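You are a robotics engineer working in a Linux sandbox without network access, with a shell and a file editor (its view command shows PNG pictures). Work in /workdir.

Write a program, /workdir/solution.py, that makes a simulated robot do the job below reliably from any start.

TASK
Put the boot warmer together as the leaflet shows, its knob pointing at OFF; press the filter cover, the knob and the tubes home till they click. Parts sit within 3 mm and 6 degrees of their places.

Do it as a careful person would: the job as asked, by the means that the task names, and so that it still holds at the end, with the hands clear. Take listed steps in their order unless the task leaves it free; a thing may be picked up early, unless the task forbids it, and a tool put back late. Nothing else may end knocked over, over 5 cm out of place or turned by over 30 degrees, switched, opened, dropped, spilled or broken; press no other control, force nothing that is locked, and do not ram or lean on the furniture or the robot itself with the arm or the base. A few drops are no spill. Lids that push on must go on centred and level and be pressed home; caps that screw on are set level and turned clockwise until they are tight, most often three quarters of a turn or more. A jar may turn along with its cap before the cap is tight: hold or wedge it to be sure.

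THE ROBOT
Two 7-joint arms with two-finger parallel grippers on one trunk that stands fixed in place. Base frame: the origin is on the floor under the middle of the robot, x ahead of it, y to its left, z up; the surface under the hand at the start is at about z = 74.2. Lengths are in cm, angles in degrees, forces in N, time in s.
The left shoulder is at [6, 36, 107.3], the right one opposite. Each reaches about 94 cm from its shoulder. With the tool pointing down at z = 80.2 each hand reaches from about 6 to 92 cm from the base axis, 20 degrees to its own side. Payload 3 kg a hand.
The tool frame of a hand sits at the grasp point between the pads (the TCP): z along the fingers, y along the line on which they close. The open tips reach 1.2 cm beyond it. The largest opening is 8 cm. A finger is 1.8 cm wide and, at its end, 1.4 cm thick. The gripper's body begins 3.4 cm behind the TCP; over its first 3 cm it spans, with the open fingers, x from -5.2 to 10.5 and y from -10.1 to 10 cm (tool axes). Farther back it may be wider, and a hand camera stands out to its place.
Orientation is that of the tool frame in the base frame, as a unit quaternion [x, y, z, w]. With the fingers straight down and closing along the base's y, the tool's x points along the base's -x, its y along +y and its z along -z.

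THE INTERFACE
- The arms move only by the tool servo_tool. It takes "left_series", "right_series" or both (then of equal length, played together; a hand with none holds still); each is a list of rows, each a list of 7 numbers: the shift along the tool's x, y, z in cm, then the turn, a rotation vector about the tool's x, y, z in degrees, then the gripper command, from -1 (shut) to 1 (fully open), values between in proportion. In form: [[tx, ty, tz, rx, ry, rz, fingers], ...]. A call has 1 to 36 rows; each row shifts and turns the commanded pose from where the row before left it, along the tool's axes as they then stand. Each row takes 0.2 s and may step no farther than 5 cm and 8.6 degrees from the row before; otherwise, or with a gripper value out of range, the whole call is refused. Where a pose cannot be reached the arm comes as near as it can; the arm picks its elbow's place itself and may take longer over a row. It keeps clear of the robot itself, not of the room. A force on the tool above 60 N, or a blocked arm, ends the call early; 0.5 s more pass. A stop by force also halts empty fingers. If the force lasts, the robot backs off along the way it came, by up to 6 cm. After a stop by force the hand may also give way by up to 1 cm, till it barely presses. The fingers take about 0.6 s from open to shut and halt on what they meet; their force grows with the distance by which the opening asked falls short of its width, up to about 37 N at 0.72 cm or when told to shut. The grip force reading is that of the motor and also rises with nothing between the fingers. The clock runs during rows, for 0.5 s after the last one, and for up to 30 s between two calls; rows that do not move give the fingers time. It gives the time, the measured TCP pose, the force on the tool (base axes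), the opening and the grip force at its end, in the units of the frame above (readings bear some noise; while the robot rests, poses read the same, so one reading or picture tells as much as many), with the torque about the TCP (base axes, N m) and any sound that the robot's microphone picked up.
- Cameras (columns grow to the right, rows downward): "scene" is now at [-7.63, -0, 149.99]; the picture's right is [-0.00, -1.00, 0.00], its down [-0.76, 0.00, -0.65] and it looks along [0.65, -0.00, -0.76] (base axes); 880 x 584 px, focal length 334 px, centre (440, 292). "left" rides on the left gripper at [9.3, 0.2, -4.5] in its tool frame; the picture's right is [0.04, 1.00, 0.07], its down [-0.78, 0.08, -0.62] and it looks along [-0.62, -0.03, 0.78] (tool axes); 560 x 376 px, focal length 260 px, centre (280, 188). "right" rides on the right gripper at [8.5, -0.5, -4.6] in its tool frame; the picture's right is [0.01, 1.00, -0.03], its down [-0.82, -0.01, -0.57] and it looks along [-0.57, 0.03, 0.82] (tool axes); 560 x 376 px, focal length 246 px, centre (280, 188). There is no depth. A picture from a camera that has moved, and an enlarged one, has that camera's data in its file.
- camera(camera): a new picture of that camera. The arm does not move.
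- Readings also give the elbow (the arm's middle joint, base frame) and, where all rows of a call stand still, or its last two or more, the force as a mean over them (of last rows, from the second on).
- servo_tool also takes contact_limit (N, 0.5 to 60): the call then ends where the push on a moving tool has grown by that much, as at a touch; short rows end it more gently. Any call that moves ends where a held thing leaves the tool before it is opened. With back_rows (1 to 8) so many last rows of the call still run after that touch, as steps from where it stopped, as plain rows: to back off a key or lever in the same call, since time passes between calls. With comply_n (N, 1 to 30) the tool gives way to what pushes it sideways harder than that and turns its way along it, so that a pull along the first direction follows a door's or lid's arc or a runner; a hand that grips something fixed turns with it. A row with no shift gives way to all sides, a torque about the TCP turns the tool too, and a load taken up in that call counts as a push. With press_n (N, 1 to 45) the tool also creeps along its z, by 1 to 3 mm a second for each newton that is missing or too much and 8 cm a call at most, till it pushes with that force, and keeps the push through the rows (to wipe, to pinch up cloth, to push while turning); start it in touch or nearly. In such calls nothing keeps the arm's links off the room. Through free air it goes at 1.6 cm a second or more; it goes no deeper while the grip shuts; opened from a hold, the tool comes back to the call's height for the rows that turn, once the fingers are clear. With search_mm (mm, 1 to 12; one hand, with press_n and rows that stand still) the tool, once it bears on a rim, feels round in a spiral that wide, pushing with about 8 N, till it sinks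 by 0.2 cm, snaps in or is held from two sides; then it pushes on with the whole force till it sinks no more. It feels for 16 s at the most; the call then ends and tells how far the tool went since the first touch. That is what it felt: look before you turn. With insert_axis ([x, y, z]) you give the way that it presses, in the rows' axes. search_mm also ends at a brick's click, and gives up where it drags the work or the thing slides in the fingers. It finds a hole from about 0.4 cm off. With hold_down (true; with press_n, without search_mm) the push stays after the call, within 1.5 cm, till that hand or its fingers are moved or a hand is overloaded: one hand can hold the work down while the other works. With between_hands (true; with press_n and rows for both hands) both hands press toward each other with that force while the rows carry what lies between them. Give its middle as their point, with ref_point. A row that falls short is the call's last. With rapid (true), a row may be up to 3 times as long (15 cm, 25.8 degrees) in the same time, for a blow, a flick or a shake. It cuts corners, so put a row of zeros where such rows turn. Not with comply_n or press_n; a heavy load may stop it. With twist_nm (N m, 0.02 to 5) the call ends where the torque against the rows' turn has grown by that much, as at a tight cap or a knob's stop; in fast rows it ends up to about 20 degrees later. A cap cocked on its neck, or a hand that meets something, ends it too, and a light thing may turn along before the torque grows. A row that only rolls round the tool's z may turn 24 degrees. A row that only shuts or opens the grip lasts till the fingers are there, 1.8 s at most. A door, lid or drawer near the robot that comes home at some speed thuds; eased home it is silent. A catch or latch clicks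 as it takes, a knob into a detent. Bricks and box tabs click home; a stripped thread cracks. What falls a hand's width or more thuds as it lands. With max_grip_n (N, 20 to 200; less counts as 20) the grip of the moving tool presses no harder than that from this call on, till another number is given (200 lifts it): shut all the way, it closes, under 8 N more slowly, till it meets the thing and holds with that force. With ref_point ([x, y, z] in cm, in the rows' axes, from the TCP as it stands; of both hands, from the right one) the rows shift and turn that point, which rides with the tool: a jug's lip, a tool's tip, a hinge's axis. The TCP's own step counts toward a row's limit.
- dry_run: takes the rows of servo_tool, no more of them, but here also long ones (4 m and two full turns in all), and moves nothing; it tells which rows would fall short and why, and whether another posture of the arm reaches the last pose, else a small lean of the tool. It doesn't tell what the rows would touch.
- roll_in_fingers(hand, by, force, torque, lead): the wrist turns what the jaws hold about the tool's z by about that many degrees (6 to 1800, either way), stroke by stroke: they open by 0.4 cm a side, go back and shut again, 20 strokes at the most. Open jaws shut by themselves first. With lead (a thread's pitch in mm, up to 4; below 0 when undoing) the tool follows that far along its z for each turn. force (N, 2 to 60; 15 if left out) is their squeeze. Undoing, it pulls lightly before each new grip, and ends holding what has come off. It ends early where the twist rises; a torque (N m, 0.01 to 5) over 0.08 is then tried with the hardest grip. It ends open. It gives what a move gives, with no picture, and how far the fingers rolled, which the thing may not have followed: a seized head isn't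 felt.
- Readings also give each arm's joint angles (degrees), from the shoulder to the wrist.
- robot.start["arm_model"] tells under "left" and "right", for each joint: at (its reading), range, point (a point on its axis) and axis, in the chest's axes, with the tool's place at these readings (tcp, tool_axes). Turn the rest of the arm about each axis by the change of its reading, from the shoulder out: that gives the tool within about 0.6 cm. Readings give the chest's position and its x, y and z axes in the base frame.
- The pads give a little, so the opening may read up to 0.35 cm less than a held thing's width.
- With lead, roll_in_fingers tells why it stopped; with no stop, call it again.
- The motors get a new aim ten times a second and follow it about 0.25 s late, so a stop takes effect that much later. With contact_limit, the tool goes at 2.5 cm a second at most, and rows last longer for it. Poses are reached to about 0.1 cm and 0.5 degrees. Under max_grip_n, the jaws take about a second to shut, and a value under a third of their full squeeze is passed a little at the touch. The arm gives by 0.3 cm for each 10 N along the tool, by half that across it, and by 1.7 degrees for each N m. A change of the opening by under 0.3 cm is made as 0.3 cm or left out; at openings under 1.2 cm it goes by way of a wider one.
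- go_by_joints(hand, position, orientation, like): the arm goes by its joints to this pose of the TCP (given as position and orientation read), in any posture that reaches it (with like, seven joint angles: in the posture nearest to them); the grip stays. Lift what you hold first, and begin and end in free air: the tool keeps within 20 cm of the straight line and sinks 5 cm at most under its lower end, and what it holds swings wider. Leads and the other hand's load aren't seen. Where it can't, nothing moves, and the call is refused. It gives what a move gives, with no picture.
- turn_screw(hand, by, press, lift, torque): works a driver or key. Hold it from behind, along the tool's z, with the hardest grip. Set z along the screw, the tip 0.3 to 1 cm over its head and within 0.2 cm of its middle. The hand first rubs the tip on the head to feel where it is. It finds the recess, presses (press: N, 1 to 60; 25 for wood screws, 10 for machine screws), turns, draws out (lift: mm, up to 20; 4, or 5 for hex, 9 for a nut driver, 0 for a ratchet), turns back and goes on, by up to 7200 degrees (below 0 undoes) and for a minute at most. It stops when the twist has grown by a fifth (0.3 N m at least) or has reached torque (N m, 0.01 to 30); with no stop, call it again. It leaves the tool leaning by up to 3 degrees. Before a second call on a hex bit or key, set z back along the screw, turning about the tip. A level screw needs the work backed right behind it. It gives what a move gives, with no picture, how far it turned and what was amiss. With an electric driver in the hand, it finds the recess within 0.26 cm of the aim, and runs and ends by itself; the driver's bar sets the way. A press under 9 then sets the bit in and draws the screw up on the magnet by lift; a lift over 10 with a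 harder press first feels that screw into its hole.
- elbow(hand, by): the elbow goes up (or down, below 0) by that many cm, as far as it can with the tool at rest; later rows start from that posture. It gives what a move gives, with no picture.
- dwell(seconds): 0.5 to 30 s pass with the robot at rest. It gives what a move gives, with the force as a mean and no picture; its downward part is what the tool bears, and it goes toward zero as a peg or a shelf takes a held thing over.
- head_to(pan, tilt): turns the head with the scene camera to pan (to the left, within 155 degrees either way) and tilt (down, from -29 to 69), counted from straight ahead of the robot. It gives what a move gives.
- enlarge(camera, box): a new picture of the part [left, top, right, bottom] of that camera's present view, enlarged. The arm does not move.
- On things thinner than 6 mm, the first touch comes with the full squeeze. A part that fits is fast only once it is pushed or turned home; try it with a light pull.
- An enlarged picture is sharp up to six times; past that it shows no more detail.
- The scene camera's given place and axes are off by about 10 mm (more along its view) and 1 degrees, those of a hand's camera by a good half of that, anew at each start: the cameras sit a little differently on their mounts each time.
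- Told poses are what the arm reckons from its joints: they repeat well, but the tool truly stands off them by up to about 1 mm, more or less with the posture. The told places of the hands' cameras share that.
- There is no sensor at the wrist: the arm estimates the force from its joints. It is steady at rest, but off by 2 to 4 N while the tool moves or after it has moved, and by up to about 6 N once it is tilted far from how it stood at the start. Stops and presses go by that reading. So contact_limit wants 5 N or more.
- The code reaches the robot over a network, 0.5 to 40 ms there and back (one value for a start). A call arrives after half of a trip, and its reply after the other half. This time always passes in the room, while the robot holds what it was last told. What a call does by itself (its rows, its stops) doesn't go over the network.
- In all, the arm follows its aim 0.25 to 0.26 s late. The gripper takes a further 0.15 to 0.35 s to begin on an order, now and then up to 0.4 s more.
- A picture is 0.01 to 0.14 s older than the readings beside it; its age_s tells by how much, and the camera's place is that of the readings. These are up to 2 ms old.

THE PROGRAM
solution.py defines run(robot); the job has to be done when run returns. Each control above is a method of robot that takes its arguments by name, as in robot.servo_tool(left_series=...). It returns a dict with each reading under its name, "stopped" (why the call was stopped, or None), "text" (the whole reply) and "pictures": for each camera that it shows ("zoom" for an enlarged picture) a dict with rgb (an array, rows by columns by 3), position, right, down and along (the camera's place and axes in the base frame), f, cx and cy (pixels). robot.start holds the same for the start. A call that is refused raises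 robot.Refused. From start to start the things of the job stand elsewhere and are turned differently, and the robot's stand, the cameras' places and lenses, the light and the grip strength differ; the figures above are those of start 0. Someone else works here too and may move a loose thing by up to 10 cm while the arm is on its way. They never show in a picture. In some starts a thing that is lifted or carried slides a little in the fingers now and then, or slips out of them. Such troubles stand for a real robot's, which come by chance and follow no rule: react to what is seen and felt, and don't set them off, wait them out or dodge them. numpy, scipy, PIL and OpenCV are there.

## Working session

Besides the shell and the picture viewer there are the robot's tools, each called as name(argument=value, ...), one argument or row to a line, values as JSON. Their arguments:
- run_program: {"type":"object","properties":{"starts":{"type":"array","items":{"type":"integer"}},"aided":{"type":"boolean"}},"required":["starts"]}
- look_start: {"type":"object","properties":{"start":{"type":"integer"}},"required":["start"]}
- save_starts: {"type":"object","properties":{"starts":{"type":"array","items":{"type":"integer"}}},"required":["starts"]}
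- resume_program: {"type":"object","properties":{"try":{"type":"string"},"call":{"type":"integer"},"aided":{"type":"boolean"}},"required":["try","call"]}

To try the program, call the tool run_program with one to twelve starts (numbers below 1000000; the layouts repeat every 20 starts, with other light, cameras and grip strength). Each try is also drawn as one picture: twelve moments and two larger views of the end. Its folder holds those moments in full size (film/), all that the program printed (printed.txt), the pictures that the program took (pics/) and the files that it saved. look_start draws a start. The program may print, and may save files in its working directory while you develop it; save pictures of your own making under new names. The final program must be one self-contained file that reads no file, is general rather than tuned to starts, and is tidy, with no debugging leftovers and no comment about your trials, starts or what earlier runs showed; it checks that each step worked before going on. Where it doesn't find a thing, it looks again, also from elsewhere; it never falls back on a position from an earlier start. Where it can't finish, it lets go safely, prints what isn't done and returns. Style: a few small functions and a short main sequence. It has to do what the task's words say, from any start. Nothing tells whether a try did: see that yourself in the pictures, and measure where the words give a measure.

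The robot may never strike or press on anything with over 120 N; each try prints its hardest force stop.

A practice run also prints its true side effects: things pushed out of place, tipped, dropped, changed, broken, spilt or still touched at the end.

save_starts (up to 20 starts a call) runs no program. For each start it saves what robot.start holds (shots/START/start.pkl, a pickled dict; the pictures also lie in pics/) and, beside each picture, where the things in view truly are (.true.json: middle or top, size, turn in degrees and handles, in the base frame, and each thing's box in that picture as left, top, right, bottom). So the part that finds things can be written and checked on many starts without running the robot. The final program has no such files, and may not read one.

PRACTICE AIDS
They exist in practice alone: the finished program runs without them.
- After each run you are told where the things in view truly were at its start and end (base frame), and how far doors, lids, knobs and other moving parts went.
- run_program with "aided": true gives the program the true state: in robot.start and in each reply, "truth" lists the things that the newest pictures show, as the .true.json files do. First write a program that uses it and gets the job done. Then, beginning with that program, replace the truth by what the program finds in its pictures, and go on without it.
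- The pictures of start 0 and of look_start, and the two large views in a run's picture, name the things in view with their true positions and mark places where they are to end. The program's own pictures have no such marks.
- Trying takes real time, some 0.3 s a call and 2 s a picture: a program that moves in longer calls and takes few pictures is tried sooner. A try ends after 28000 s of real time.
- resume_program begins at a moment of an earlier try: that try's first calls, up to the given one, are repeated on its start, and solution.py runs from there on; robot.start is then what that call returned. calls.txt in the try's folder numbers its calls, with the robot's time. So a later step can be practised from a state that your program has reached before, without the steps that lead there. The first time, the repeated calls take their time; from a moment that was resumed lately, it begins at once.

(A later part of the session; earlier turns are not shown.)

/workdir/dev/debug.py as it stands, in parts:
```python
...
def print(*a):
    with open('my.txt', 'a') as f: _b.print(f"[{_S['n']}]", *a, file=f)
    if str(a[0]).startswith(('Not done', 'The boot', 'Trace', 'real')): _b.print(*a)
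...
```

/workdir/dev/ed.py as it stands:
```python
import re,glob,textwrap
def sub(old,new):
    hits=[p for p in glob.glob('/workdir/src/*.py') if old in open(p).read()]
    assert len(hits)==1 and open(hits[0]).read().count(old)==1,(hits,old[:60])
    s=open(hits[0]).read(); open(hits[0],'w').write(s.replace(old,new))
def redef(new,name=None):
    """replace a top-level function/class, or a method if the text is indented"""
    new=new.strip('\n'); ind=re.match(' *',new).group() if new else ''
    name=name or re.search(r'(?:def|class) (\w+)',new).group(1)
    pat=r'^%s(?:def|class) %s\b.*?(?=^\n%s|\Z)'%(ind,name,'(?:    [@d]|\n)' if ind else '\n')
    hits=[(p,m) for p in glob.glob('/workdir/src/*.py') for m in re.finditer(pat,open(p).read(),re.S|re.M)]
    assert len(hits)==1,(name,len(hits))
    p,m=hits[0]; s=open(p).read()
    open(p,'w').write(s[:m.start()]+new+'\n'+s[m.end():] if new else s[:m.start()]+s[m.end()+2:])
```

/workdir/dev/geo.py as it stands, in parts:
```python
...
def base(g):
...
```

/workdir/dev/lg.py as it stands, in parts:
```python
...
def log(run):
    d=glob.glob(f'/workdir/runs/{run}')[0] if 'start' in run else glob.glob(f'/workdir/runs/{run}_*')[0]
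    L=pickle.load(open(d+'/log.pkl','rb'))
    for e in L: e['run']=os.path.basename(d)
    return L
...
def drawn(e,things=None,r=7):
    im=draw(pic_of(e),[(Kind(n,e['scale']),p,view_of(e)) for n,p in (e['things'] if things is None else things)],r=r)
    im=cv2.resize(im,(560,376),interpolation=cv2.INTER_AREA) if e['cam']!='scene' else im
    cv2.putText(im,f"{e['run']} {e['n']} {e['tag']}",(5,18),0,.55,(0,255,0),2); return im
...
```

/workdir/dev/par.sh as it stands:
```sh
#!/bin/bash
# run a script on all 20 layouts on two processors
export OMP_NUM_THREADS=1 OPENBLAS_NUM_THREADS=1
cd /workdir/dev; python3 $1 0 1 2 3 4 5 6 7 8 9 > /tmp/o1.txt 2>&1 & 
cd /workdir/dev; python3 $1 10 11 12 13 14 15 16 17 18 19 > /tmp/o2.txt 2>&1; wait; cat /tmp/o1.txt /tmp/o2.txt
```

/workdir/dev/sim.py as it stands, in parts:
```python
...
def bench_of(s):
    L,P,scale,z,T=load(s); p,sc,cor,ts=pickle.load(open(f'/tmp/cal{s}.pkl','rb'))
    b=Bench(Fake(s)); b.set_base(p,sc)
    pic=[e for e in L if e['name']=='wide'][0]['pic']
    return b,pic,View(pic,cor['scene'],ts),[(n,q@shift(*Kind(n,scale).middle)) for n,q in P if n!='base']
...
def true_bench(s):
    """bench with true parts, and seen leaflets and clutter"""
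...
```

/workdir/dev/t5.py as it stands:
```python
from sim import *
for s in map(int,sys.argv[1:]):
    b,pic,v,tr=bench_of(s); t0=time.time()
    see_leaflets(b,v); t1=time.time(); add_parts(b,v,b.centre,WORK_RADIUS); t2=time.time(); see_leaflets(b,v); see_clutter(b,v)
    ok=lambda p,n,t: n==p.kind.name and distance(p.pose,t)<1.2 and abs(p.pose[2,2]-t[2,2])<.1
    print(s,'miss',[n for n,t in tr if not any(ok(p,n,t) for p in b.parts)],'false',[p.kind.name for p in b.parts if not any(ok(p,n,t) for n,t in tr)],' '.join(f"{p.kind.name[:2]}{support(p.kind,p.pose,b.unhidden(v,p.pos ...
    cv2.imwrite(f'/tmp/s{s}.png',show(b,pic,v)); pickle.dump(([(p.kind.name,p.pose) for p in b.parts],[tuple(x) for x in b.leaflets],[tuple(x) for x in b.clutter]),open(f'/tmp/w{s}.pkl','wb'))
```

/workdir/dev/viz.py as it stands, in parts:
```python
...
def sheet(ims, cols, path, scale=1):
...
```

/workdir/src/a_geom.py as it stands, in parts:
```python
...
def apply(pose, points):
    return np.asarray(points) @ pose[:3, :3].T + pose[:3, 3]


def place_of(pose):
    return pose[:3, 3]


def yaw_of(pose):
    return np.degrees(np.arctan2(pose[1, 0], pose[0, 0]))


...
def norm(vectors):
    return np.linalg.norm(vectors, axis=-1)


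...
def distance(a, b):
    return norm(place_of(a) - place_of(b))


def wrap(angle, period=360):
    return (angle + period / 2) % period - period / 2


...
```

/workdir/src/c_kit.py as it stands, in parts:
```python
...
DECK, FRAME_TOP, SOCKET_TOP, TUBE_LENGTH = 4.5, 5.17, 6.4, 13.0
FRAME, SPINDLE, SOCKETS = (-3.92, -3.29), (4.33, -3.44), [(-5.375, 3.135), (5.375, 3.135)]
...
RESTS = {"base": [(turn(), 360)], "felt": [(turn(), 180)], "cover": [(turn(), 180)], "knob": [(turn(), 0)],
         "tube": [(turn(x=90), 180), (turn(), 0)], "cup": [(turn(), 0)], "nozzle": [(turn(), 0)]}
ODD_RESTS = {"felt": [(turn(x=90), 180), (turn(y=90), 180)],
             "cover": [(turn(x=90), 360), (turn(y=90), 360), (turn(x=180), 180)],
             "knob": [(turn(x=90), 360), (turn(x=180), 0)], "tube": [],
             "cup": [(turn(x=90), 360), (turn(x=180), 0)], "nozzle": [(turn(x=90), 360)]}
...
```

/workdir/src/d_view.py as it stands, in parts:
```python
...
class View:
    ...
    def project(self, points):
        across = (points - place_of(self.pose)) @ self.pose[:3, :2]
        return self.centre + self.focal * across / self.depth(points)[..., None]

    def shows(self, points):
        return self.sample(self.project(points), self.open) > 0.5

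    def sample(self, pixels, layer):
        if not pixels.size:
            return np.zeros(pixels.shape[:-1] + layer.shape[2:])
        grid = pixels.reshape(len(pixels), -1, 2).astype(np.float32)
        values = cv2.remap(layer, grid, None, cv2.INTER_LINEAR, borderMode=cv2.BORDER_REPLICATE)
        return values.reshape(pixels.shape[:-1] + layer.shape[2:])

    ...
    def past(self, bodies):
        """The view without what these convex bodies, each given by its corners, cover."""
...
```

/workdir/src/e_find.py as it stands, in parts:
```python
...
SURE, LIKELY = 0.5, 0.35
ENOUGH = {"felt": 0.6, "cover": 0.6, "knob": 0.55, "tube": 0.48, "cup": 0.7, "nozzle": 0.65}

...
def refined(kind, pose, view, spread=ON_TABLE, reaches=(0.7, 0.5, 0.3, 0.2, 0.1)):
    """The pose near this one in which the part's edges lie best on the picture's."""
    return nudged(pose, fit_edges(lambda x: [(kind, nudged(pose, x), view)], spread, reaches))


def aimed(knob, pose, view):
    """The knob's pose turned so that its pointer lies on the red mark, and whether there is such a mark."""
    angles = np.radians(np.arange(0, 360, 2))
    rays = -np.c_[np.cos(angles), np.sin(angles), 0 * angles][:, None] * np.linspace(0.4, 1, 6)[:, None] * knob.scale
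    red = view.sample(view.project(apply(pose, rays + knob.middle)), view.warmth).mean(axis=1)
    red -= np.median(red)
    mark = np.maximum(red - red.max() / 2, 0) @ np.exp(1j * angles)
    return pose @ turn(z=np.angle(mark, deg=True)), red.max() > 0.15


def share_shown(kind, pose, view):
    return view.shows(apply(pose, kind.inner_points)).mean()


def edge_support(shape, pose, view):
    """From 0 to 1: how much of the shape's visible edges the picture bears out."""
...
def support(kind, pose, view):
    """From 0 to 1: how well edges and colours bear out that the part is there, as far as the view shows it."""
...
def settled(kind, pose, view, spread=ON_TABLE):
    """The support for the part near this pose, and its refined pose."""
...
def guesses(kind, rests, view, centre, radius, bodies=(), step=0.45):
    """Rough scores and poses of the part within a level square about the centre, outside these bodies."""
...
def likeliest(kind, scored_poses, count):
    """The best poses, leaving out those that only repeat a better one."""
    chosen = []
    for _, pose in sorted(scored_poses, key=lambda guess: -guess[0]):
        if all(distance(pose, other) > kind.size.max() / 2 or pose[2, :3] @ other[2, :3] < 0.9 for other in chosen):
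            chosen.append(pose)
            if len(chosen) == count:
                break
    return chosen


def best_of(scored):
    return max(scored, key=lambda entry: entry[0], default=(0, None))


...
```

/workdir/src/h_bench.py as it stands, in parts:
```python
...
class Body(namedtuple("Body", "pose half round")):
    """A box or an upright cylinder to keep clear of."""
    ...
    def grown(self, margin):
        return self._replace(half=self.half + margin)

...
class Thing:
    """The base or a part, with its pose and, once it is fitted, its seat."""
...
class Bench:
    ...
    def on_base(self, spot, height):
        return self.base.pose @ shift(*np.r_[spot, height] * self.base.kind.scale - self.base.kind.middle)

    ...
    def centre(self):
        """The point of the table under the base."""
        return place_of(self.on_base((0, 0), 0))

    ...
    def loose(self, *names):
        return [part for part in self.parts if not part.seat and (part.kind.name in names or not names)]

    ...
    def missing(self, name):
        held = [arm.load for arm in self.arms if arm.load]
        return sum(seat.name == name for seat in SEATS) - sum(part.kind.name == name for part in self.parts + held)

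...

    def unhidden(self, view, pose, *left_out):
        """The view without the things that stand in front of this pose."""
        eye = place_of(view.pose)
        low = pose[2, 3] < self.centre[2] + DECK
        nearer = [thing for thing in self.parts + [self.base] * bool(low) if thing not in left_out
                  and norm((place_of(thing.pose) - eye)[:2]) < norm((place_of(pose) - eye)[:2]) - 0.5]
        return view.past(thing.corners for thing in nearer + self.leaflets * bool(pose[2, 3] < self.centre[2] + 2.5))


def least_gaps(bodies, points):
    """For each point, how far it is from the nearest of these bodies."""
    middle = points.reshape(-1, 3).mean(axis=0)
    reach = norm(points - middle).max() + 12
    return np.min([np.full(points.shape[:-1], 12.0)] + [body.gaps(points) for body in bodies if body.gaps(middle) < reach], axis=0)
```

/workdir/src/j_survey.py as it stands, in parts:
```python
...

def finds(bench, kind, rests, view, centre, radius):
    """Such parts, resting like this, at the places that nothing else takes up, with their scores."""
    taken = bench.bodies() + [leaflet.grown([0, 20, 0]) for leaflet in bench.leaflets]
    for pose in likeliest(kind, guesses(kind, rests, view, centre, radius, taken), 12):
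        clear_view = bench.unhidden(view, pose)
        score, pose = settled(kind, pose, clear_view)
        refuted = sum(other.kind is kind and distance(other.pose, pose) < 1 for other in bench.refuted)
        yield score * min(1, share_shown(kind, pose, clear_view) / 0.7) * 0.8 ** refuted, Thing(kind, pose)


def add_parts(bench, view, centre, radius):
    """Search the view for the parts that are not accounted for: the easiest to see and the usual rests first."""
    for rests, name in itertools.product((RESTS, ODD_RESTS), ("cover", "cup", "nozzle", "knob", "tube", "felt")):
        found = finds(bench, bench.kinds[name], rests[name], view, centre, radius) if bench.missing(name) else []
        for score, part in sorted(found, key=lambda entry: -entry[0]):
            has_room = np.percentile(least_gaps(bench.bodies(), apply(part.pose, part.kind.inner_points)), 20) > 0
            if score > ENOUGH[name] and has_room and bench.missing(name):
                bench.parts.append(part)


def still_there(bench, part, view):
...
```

View /tmp/v.png

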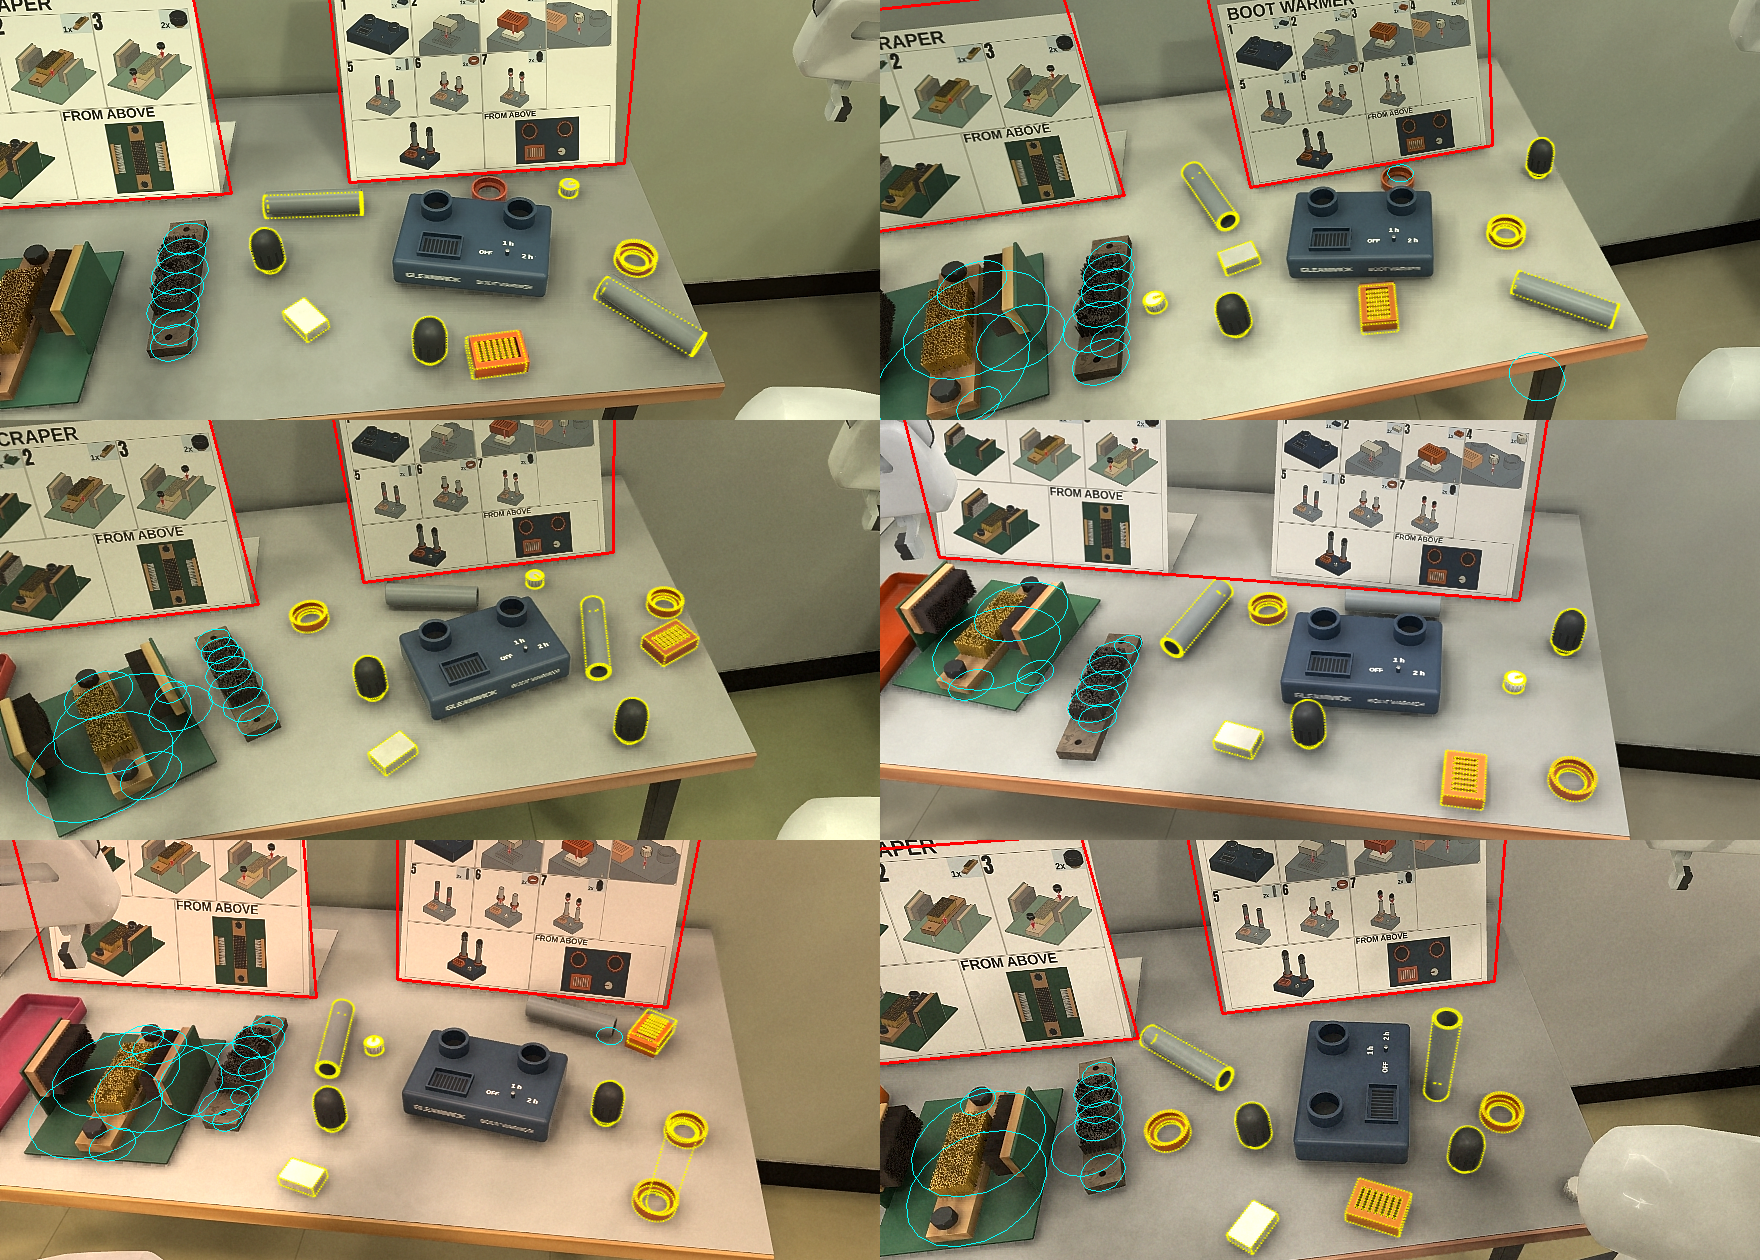

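```bash
cd /workdir/dev && python3 - <<'EOF'
from sim import *
np.set_printoptions(precision=2,suppress=True,linewidth=200)
for s in range(20):
    b,pic,v,tr=bench_of(s); tb=true_bench(s); out=[]
    for p in tb.parts:
        if p.kind.name in('tube','knob','felt'):
            cv=tb.unhidden(v,p.pose,p); q=refined(p.kind,p.pose,cv); inner=apply(q,p.kind.inner_points); inner=inner[cv.shows(inner)]
            if len(inner)<3: out.append(p.kind.name+' hidden'); continue
            li=np.percentile(v.sample(v.project(inner),v.lightness),[25,75]); wa=np.percentile(v.sample(v.project(inner),v.warmth),[25,75])
            extra=''
            if p.kind.name=='knob':
                a,m=aimed(p.kind,q,cv); extra=f' {m} {wrap(yaw_of(a)-yaw_of(p.pose)):.0f}'
                out.append('kn'+extra)
            elif p.kind.name=='tube': out.append(f"tu e{edge_support(p.kind,q,cv):.2f} s{support(p.kind,q,cv):.2f} sh{len(inner)/40:.1f} {li} {wa}")
    print(s,' | '.join(out))
EOF
```

```text
0 kn True 0 | tu e0.70 s0.70 sh1.0 [-0.26 -0.05] [-0.11 -0.09] | tu e0.78 s0.78 sh1.0 [-0.07  0.02] [-0.12 -0.11]
1 kn True 4 | tu e0.83 s0.83 sh1.0 [-0.07  0.04] [-0.09 -0.07] | tu e0.84 s0.84 sh1.0 [-0.34 -0.11] [-0.08 -0.04]
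2 kn True 5 | tu e0.73 s0.73 sh1.0 [-0.56 -0.03] [-0.06 -0.02] | tu e0.68 s0.68 sh1.0 [-0.08  0.03] [-0.05 -0.04]
3 kn True 2 | tu e0.60 s0.60 sh1.0 [-0.08  0.03] [-0.11 -0.1 ] | tu e0.74 s0.74 sh1.0 [-0.35 -0.07] [-0.11 -0.09]
4 kn True -1 | tu e0.64 s0.64 sh1.0 [-0.44  0.06] [-0.09 -0.07] | tu e0.72 s0.72 sh1.0 [-0.3  -0.17] [-0.09 -0.05]
5 kn True -4 | tu e0.75 s0.75 sh1.0 [-0.25 -0.13] [-0.09 -0.05] | tu e0.65 s0.65 sh1.0 [-0.18 -0.07] [-0.1  -0.08]
6 kn True 3 | tu e0.68 s0.68 sh1.0 [-0.3  -0.08] [-0.08 -0.07] | tu e0.58 s0.58 sh1.0 [-0.26 -0.15] [-0.08 -0.05]
7 kn False -6 | tu e0.68 s0.68 sh1.0 [0.02 0.24] [-0.08 -0.07] | tu e0.75 s0.75 sh1.0 [-0.08  0.08] [-0.08 -0.06]
8 kn True 4 | tu e0.60 s0.60 sh1.0 [-0.06  0.12] [-0.1  -0.09] | tu e0.43 s0.43 sh0.3 [0.03 0.12] [-0.12 -0.11]
9 kn True -6 | tu e0.71 s0.71 sh1.0 [-0.36 -0.03] [-0.09 -0.05] | tu e0.66 s0.66 sh1.0 [-0.23 -0.04] [-0.08 -0.06]
10 kn True -2 | tu e0.48 s0.48 sh1.0 [-0.03  0.22] [-0.14 -0.1 ] | tu e0.67 s0.67 sh1.0 [-0.18 -0.13] [-0.13 -0.11]
11 kn True 1 | tu e0.77 s0.77 sh1.0 [-0.11  0.1 ] [-0.11 -0.09] | tu e0.76 s0.76 sh1.0 [-0.15  0.05] [-0.1  -0.09]
12 kn True 3 | tu e0.73 s0.73 sh1.0 [-0.31 -0.08] [-0.06 -0.04] | tu e0.63 s0.62 sh1.0 [-0.74 -0.13] [-0.06 -0.03]
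13 kn True -5 | tu e0.78 s0.78 sh1.0 [-0.31 -0.05] [-0.05 -0.03] | tu e0.64 s0.64 sh1.0 [-0.29 -0.19] [-0.04 -0.01]
14 kn False 2 | tu e0.62 s0.62 sh1.0 [-0.43 -0.22] [-0.1  -0.07] | tu e0.63 s0.63 sh0.8 [-0.49  0.02] [-0.09 -0.07]
15 kn False -107 | tu e0.70 s0.70 sh1.0 [-0.01  0.12] [-0.08 -0.07] | tu e0.66 s0.66 sh1.0 [-0.31 -0.23] [-0.1  -0.07]
16 kn True -4 | tu e0.80 s0.80 sh1.0 [-0.24  0.12] [-0.08 -0.06] | tu e0.65 s0.65 sh1.0 [-0.4  -0.01] [-0.07 -0.05]
17 kn True 2 | tu e0.56 s0.56 sh1.0 [-0.42  0.12] [-0.05 -0.03] | tu e0.72 s0.72 sh1.0 [0.06 0.28] [-0.06 -0.05]
18 kn True -1 | tu e0.75 s0.75 sh1.0 [-0.26 -0.02] [-0.12 -0.1 ] | tu e0.70 s0.70 sh1.0 [-0.12 -0.  ] [-0.12 -0.1 ]
19 kn True 5 | tu e0.68 s0.68 sh1.0 [-0.34 -0.19] [-0.11 -0.08] | tu e0.70 s0.70 sh1.0 [-0.59 -0.08] [-0.11 -0.07]
```

```bash
cd /workdir/dev && python3 - <<'EOF'
from ed import *
sub("red.max() > 0.15","red.max() > 0.08")
sub("distance(pose, other) > kind.size.max() / 2 or","distance(pose, other) > kind.size[1] / 2 or")
redef('''
def finds(bench, kind, rests, view, centre, radius):
    """Such parts, resting like this, at the places that nothing else takes up, with their scores."""
    taken = bench.bodies() + [leaflet.grown([0, 20, 0]) for leaflet in bench.leaflets]
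    view = view.past(part.corners for part in bench.loose())
    for pose in likeliest(kind, guesses(kind, rests, view, centre, radius, taken), 24 if kind.name == "tube" else 10):
        clear_view = bench.unhidden(view, pose)
        score, pose = settled(kind, pose, clear_view)
        refuted = sum(other.kind is kind and distance(other.pose, pose) < 1 for other in bench.refuted)
        yield score * min(1, share_shown(kind, pose, clear_view) / 0.7) * 0.8 ** refuted, Thing(kind, pose)
''')
redef('''
    def base_bodies(self):
        scale = self.base.kind.scale
        return [Body(self.on_base((0, 0), DECK / 2), np.r_[self.base.kind.size[:2], DECK * scale] / 2, False),
                *[Body(self.on_base(socket, DECK), np.array([2.08, 2.08, SOCKET_TOP - DECK]) * scale, True)
                  for socket in SOCKETS]]

    def bodies(self, *left_out):
        """The things on the table whose shape is known."""
        return self.base_bodies() + self.leaflets + [part.body for part in self.parts if part not in left_out]
''','bodies')
redef('''
    def unhidden(self, view, pose, *left_out):
        """The view without the things that stand in front of this pose."""
        eye, height = place_of(view.pose), pose[2, 3] - self.centre[2]
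        things = [part for part in self.parts if part not in left_out] + self.base_bodies() * bool(height < DECK)
        nearer = [thing for thing in things
                  if norm((place_of(thing.pose) - eye)[:2]) < norm((place_of(pose) - eye)[:2]) - 0.5]
        return view.past(thing.corners for thing in nearer + self.leaflets * bool(height < 2.5))
''')
EOF
./par.sh t5.py | cut -c1-110
```

```text
0 miss [] false [] co92 cu91 cu91 no92 no90 kn68 tu78 tu71 fe60 6 1 4
1 miss [] false [] co89 cu94 cu93 no98 no93 kn81 tu84 tu84 fe77 8 1 4
2 miss ['cup'] false [] co74 cu94 no98 no92 kn73 tu76 tu62 fe68 7 1 4
3 miss [] false [] co93 cu95 cu90 no98 no93 kn80 tu74 tu72 fe73 12 1 4
4 miss ['felt'] false [] co94 cu95 cu93 no98 no89 kn80 tu81 tu68 4 1 4
5 miss ['tube'] false ['tube'] co92 cu93 cu91 no99 no91 kn82 tu77 tu63 fe80 16 1 4
6 miss [] false [] co89 cu93 cu92 no98 no93 kn77 tu67 tu66 fe76 13 1 4
7 miss [] false [] co75 cu93 cu94 no96 no90 kn77 tu77 tu71 fe72 6 1 4
8 miss [] false [] co95 cu94 cu92 no92 no91 kn75 tu77 tu58 fe74 11 1 4
9 miss [] false [] co93 cu93 cu93 no99 no88 kn71 tu72 tu55 fe83 10 1 4
10 miss [] false [] co94 cu94 cu93 no97 no89 kn84 tu80 tu69 fe87 6 1 4
11 miss [] false [] co92 cu94 cu93 no97 no91 kn80 tu79 tu77 fe68 17 1 4
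12 miss [] false [] co77 cu93 cu93 no93 no93 kn71 tu72 tu59 fe72 14 1 4
13 miss [] false [] co94 cu93 cu91 no90 no83 kn78 tu78 tu66 fe82 14 1 4
14 miss ['tube'] false ['tube'] co92 cu92 cu92 no97 no92 kn75 tu68 tu0 fe71 6 1 4
15 miss ['knob'] false ['knob'] co96 cu95 cu93 no97 no97 tu76 tu70 fe74 kn56 9 1 5
16 miss [] false [] co73 cu95 cu95 no98 no89 kn79 tu81 tu66 fe82 7 1 3
17 miss [] false [] co77 cu94 cu94 no98 no97 kn80 tu70 tu70 fe79 10 1 4
18 miss [] false [] co92 cu94 cu90 no94 no91 kn81 tu75 tu73 fe81 6 1 4
19 miss ['cup'] false [] co82 cu93 no97 no90 kn79 tu73 tu70 fe84 15 1 4
```

```bash
cd /workdir/dev && python3 - <<'EOF'
from ed import *
sub('"knob": 0.55,','"knob": 0.62,')
redef('''
def finds(bench, kind, rests, view, centre, radius):
    """Such parts, resting like this, at the places that nothing else takes up, with their scores."""
    taken = bench.bodies() + [leaflet.grown([0, 20, 0]) for leaflet in bench.leaflets]
    view = view.past(part.corners for part in bench.loose())
    for pose in likeliest(kind, guesses(kind, rests, view, centre, radius, taken), 24 if kind.name == "tube" else 10):
        clear_view = bench.unhidden(view, pose)
        score, pose = settled(kind, pose, clear_view)
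        refuted = sum(other.kind is kind and distance(other.pose, pose) < 1 for other in bench.refuted)
        if np.percentile(least_gaps(bench.bodies(), apply(pose, kind.inner_points)), 20) > 0:
            yield score * min(1, share_shown(kind, pose, clear_view) / 0.7) * 0.8 ** refuted, Thing(kind, pose)
''')
redef('''
def add_parts(bench, view, centre, radius):
    """Search the view for the parts that are not accounted for: the easiest to see and the usual rests first."""
    for rests, name in itertools.product((RESTS, ODD_RESTS), ("cover", "cup", "nozzle", "knob", "tube", "felt")):
        while bench.missing(name):
            score, part = best_of(finds(bench, bench.kinds[name], rests[name], view, centre, radius))
            if score < ENOUGH[name]:
                break
            bench.parts.append(part)
''')
EOF
./par.sh t5.py | cut -c1-110 | grep -v "miss \[\] false \[\]"; python3 - <<'EOF'
from sim import *
sheet([cv2.imread(f'/tmp/s{s}.png')[60:480] for s in (5,14,4,0)],2,'/tmp/v.png')
EOF
```

```text
2 miss ['cup'] false [] co74 cu94 no98 no92 kn73 tu76 tu62 fe68 7 1 7
4 miss ['felt'] false [] co94 cu95 cu93 no98 no89 kn80 tu81 tu68 4 1 7
5 miss ['tube'] false ['tube'] co92 cu93 cu91 no99 no91 kn82 tu77 tu63 fe80 16 1 6
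15 miss ['knob'] false [] co96 cu95 cu93 no97 no97 tu76 tu70 fe74 9 1 8
19 miss ['cup'] false [] co82 cu93 no97 no90 kn79 tu73 tu70 fe84 15 1 6
```

View /tmp/v.png

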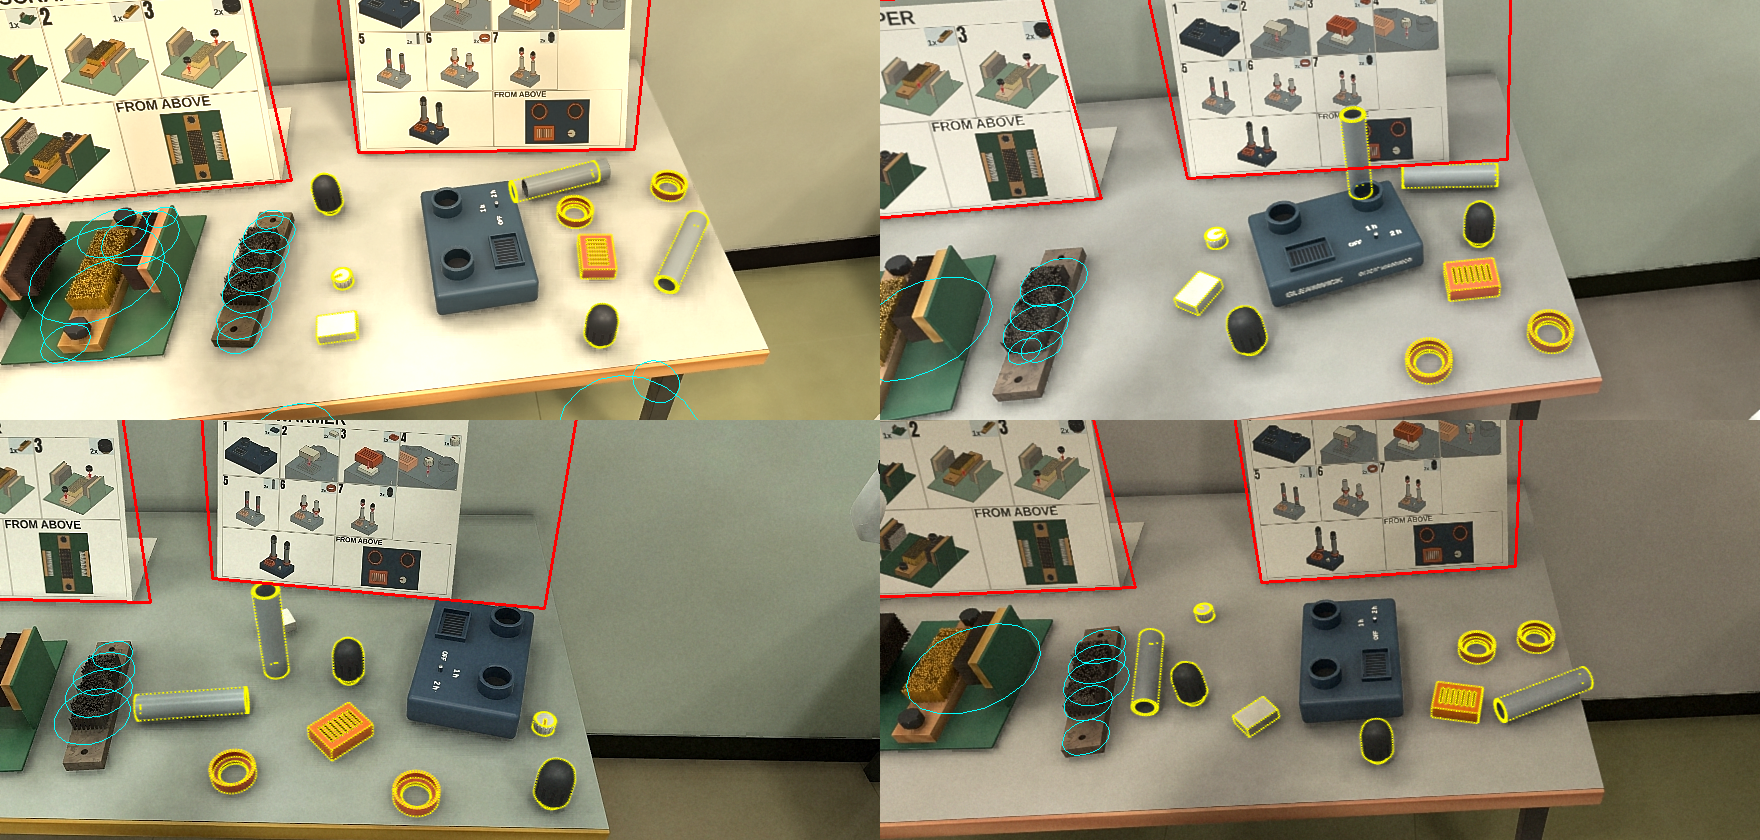

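```bash
cd /workdir/dev && sed -n '/\[15[0-9]\]/,$p' ../runs/024_start9/my.txt | grep -vE "close|hold" | cut -c1-170 | head -70
```

```text
[150]  seat s0.84 (array([-0.13, -0.05,  0.01]), array([ 0.07,  0.15, -0.1 ]))
[152] ! servo_tool l {'contact_limit': 6} hand): the force on the tool changed by as much as was asked ['heard: snap'] pos [53.03, -13.5, 80.65] F [2.0, -2.1, -5.1] w 6.9
[153]  lowered [ 0.03 -0.05 -0.06]
[158]  seat s0.83 (array([-0.12, -0.09,  0.01]), array([ 0.1 ,  0.18, -0.09]))
[158]  inspect s0.98 clicked True err [-0.06 -0.03 -0.03] tilt 0.0/0 yaw 0.0
[161] PICK knob right cost 3.5 lean 0 [ 60.6  -34.06  74.81] to seat
[169]  seat s0.68 (array([-0.05,  0.07,  0.01]), array([-0.01,  0.  , -0.93]))
[171]  seat s0.63 (array([-0.01,  0.08, -0.04]), array([ 0.01,  0.01, -0.09]))
[173]  seat s0.69 (array([-0.01,  0.08, -0.03]), array([ 0.01, -0.01,  0.  ]))
[176]  lowered [0.02 0.02 0.04]
[190]  seat s0.78 (array([0.12, 0.04, 0.  ]), array([ 0.04,  0.01, -0.03]))
[190]  inspect s0.85  False err [ 0.06 -0.01  0.17] tilt 1.3/0 yaw -0.3
[190] Setback: the knob does not sit right.
[192] PICK knob right cost 3.7 lean 0 [ 62.46 -12.61  80.07] to seat
[200]  seat s0.83 (array([ 0.1 , -0.01, -0.  ]), array([ 0.04, -0.  ,  0.18]))
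[202]  seat s0.85 (array([0.11, 0.04, 0.01]), array([ 0.02,  0.06, -0.06]))
[204]  seat s0.88 (array([ 0.18,  0.06, -0.06]), array([0.1 , 0.05, 0.53]))
[208] ! servo_tool r {'press_n': 10, 'search_mm': 4} ht hand): it sank and bears again, or is held from two sides [] pos [62.51, -12.74, 80.7] F [1.5, 2.3, 1.4] w 2.72
[209]  lowered [-0.18  0.23 -0.09]
[224]  seat s0.79 (array([0.11, 0.03, 0.  ]), array([ 0.03,  0.02, -0.  ]))
[224]  inspect s0.85  False err [ 0.08 -0.01  0.15] tilt 1.3/0 yaw 0.7
[224] Setback: the knob does not sit right.
[226] PICK knob right cost 3.7 lean 0 [ 62.48 -12.61  80.05] to seat
[234]  seat s0.85 (array([ 0.13,  0.  , -0.  ]), array([ 0.04, -0.06,  0.25]))
[237] ! servo_tool r {'press_n': 10, 'search_mm': 4} ht hand): it sank and bears again, or is held from two sides ['heard: snap'] pos [62.46, -12.59, 80.67] F [1.2, 0.9, 
[238]  lowered [-0.11 -0.1   0.13]
[243]  seat s0.87 (array([ 0.13,  0.03, -0.01]), array([ 0.04, -0.05,  0.06]))
[243]  inspect s0.87 clicked True err [-0.12 -0.01  0.02] tilt 0.0/0 yaw -4.0
[245] PICK tube right cost 7.7 lean 45 [49.21 22.57 75.71] to seat
[256]  seat s0.71 (array([ 0.02,  0.01, -0.  ]), array([-0.01, -0.02,  0.13]))
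[259]  lowered [ 0.1  -0.02  0.16]
[265] ! servo_tool r {'press_n': 30}  ['heard: snap'] pos [62.83, -4.91, 95.06] F [-6.1, 0.1, 29.5] w 2.02
[269]  seat s0.85 (array([0.12, 0.01, 0.07]), array([0.1 , 0.03, 0.1 ]))
[269]  inspect s0.85 clicked True err [-0.13 -0.07  0.03] tilt 0.0/180
[272] PICK tube right cost 8.6 lean 45 [ 44.65 -27.93  75.71] to seat
[282]  seat s0.66 (array([ 0.02, -0.  , -0.  ]), array([-0.02,  0.01,  0.1 ]))
[285]  lowered [ 0.12 -0.01  0.18]
[291] ! servo_tool r {'press_n': 30}  ['heard: snap'] pos [50.7, -6.24, 95.06] F [-4.9, 0.7, 28.8] w 2.05
[295]  seat s0.84 (array([0.05, 0.03, 0.06]), array([ 0.  , -0.06, -0.  ]))
[295]  inspect s0.91 clicked True err [-0.06 -0.05  0.03] tilt 0.0/180
[297] PICK cup left cost 1.7 lean 0 [59.83  5.51 74.77] to seat
[305]  seat s0.85 (array([-0.06, -0.02, -0.02]), array([ 0.02, -0.  ,  0.02]))
[307]  lowered [-0.04  0.03 -0.03]
[311]  seat s0.79 (array([-0.09, -0.04,  0.  ]), array([-0.  , -0.01,  0.02]))
[311]  inspect s0.95  True err [-0.06 -0.05  0.03] tilt 0.0/0
[313] PICK cup left cost 2.5 lean 0 [ 38.12 -10.64  74.77] to seat
[321] Setback: the fingers missed the cup.
[325] PICK cup left cost 2.8 lean 0 [41.52 -3.53 74.77] to seat
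[333]  seat s0.83 (array([ 0.01, -0.07, -0.01]), array([ 0.02,  0.01, -0.01]))
[335]  lowered [ 0.01 -0.01  0.02]
[339]  seat s0.73 (array([ 0.05, -0.11,  0.01]), array([ 0.03, -0.02, -0.12]))
[339]  inspect s0.88  True err [-0.03 -0.07  0.03] tilt 0.0/0
[341] PICK nozzle left cost 0.0 lean 0 [70.3  18.36 77.5 ] to seat
[349]  seat s0.81 (array([-0.07, -0.03, -0.01]), array([ 0.02,  0.  , -0.04]))
[351]  lowered [-0.01  0.01  0.06]
[355]  seat s0.74 (array([-0.09, -0.09,  0.  ]), array([-0.01,  0.02, -0.15]))
[355]  inspect s0.98  True err [-0.06 -0.05  0.09] tilt 0.0/0
[358] PICK nozzle left cost 0.0 lean 0 [ 38.06 -19.93  77.5 ] to seat
[368]  seat s0.84 (array([-0.04, -0.04, -0.  ]), array([-0.01, -0.01,  0.06]))
[370]  lowered [ 0.03 -0.03  0.05]
[374]  seat s0.74 (array([-0.02, -0.04,  0.  ]), array([-0.02,  0.  , -0.08]))
[374]  inspect s0.95  True err [-0.13  0.03  0.09] tilt 0.0/0
[378] Not done: the tube clicked, but does not look as if it sat right.
[378] real 647 s, cpu 102
```

```bash
cd /workdir/dev && python3 - <<'EOF'
from lg import *
ims=[]
for r in ('024_start9','015_start16'):
    L=log(r)
    for e in L:
        k=[t for t in e['truth'] if 'knob' in t['name'] and 'timer' in t['name']]; b=[t for t in e['truth'] if 'warmer base' in t['name']]
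        if k and b and (e['things'][0][0]=='knob' or e is L[-1]):
            print(r,e['n'],e['tag'],'true rel',wrap(k[0]['yaw']-b[0]['yaw']),'est-true',round(wrap(yaw_of(e['things'][0][1])-k[0]['yaw']),1),'base',round(wrap(yaw_of(e['base'])-b[0]['yaw']),1) if 'base' in e else '')
            if e['tag'] in('close','inspect') and 'tool' in e: ims.append(drawn(e))
sheet(ims[:6],3,'/tmp/v.png')
EOF
```

```text
024_start9 163 close true rel -146.0 est-true 0.6 base 0.0
024_start9 169 hold true rel 0.0 est-true -34.7 base 0.0
024_start9 171 hold true rel 33.0 est-true -41.4 base 0.0
024_start9 173 hold true rel 41.0 est-true -36.8 base 0.0
024_start9 190 inspect true rel 37.0 est-true -0.3 base 0.0
024_start9 194 close true rel 37.0 est-true -0.4 base 0.0
024_start9 200 hold true rel 0.0 est-true -76.8 base 0.0
024_start9 202 hold true rel 77.0 est-true -8.7 base 0.0
024_start9 204 hold true rel 9.0 est-true -89.1 base 0.0
024_start9 224 inspect true rel 88.0 est-true 0.7 base 0.0
024_start9 228 close true rel 88.0 est-true 0.2 base 0.0
024_start9 234 hold true rel 0.0 est-true -3.9 base 0.0
024_start9 243 inspect true rel 4.0 est-true -4.0 base 0.0
024_start9 378 round true rel 4.0 est-true -4.0 base 0.0
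015_start16 141 close true rel -5.0 est-true -0.7 base -0.1
015_start16 147 hold true rel 0.0 est-true 0.6 base -0.1
015_start16 161 inspect true rel -1.0 est-true 1.9 base 0.9
015_start16 317 round true rel -1.0 est-true 0.6 base -0.4
```

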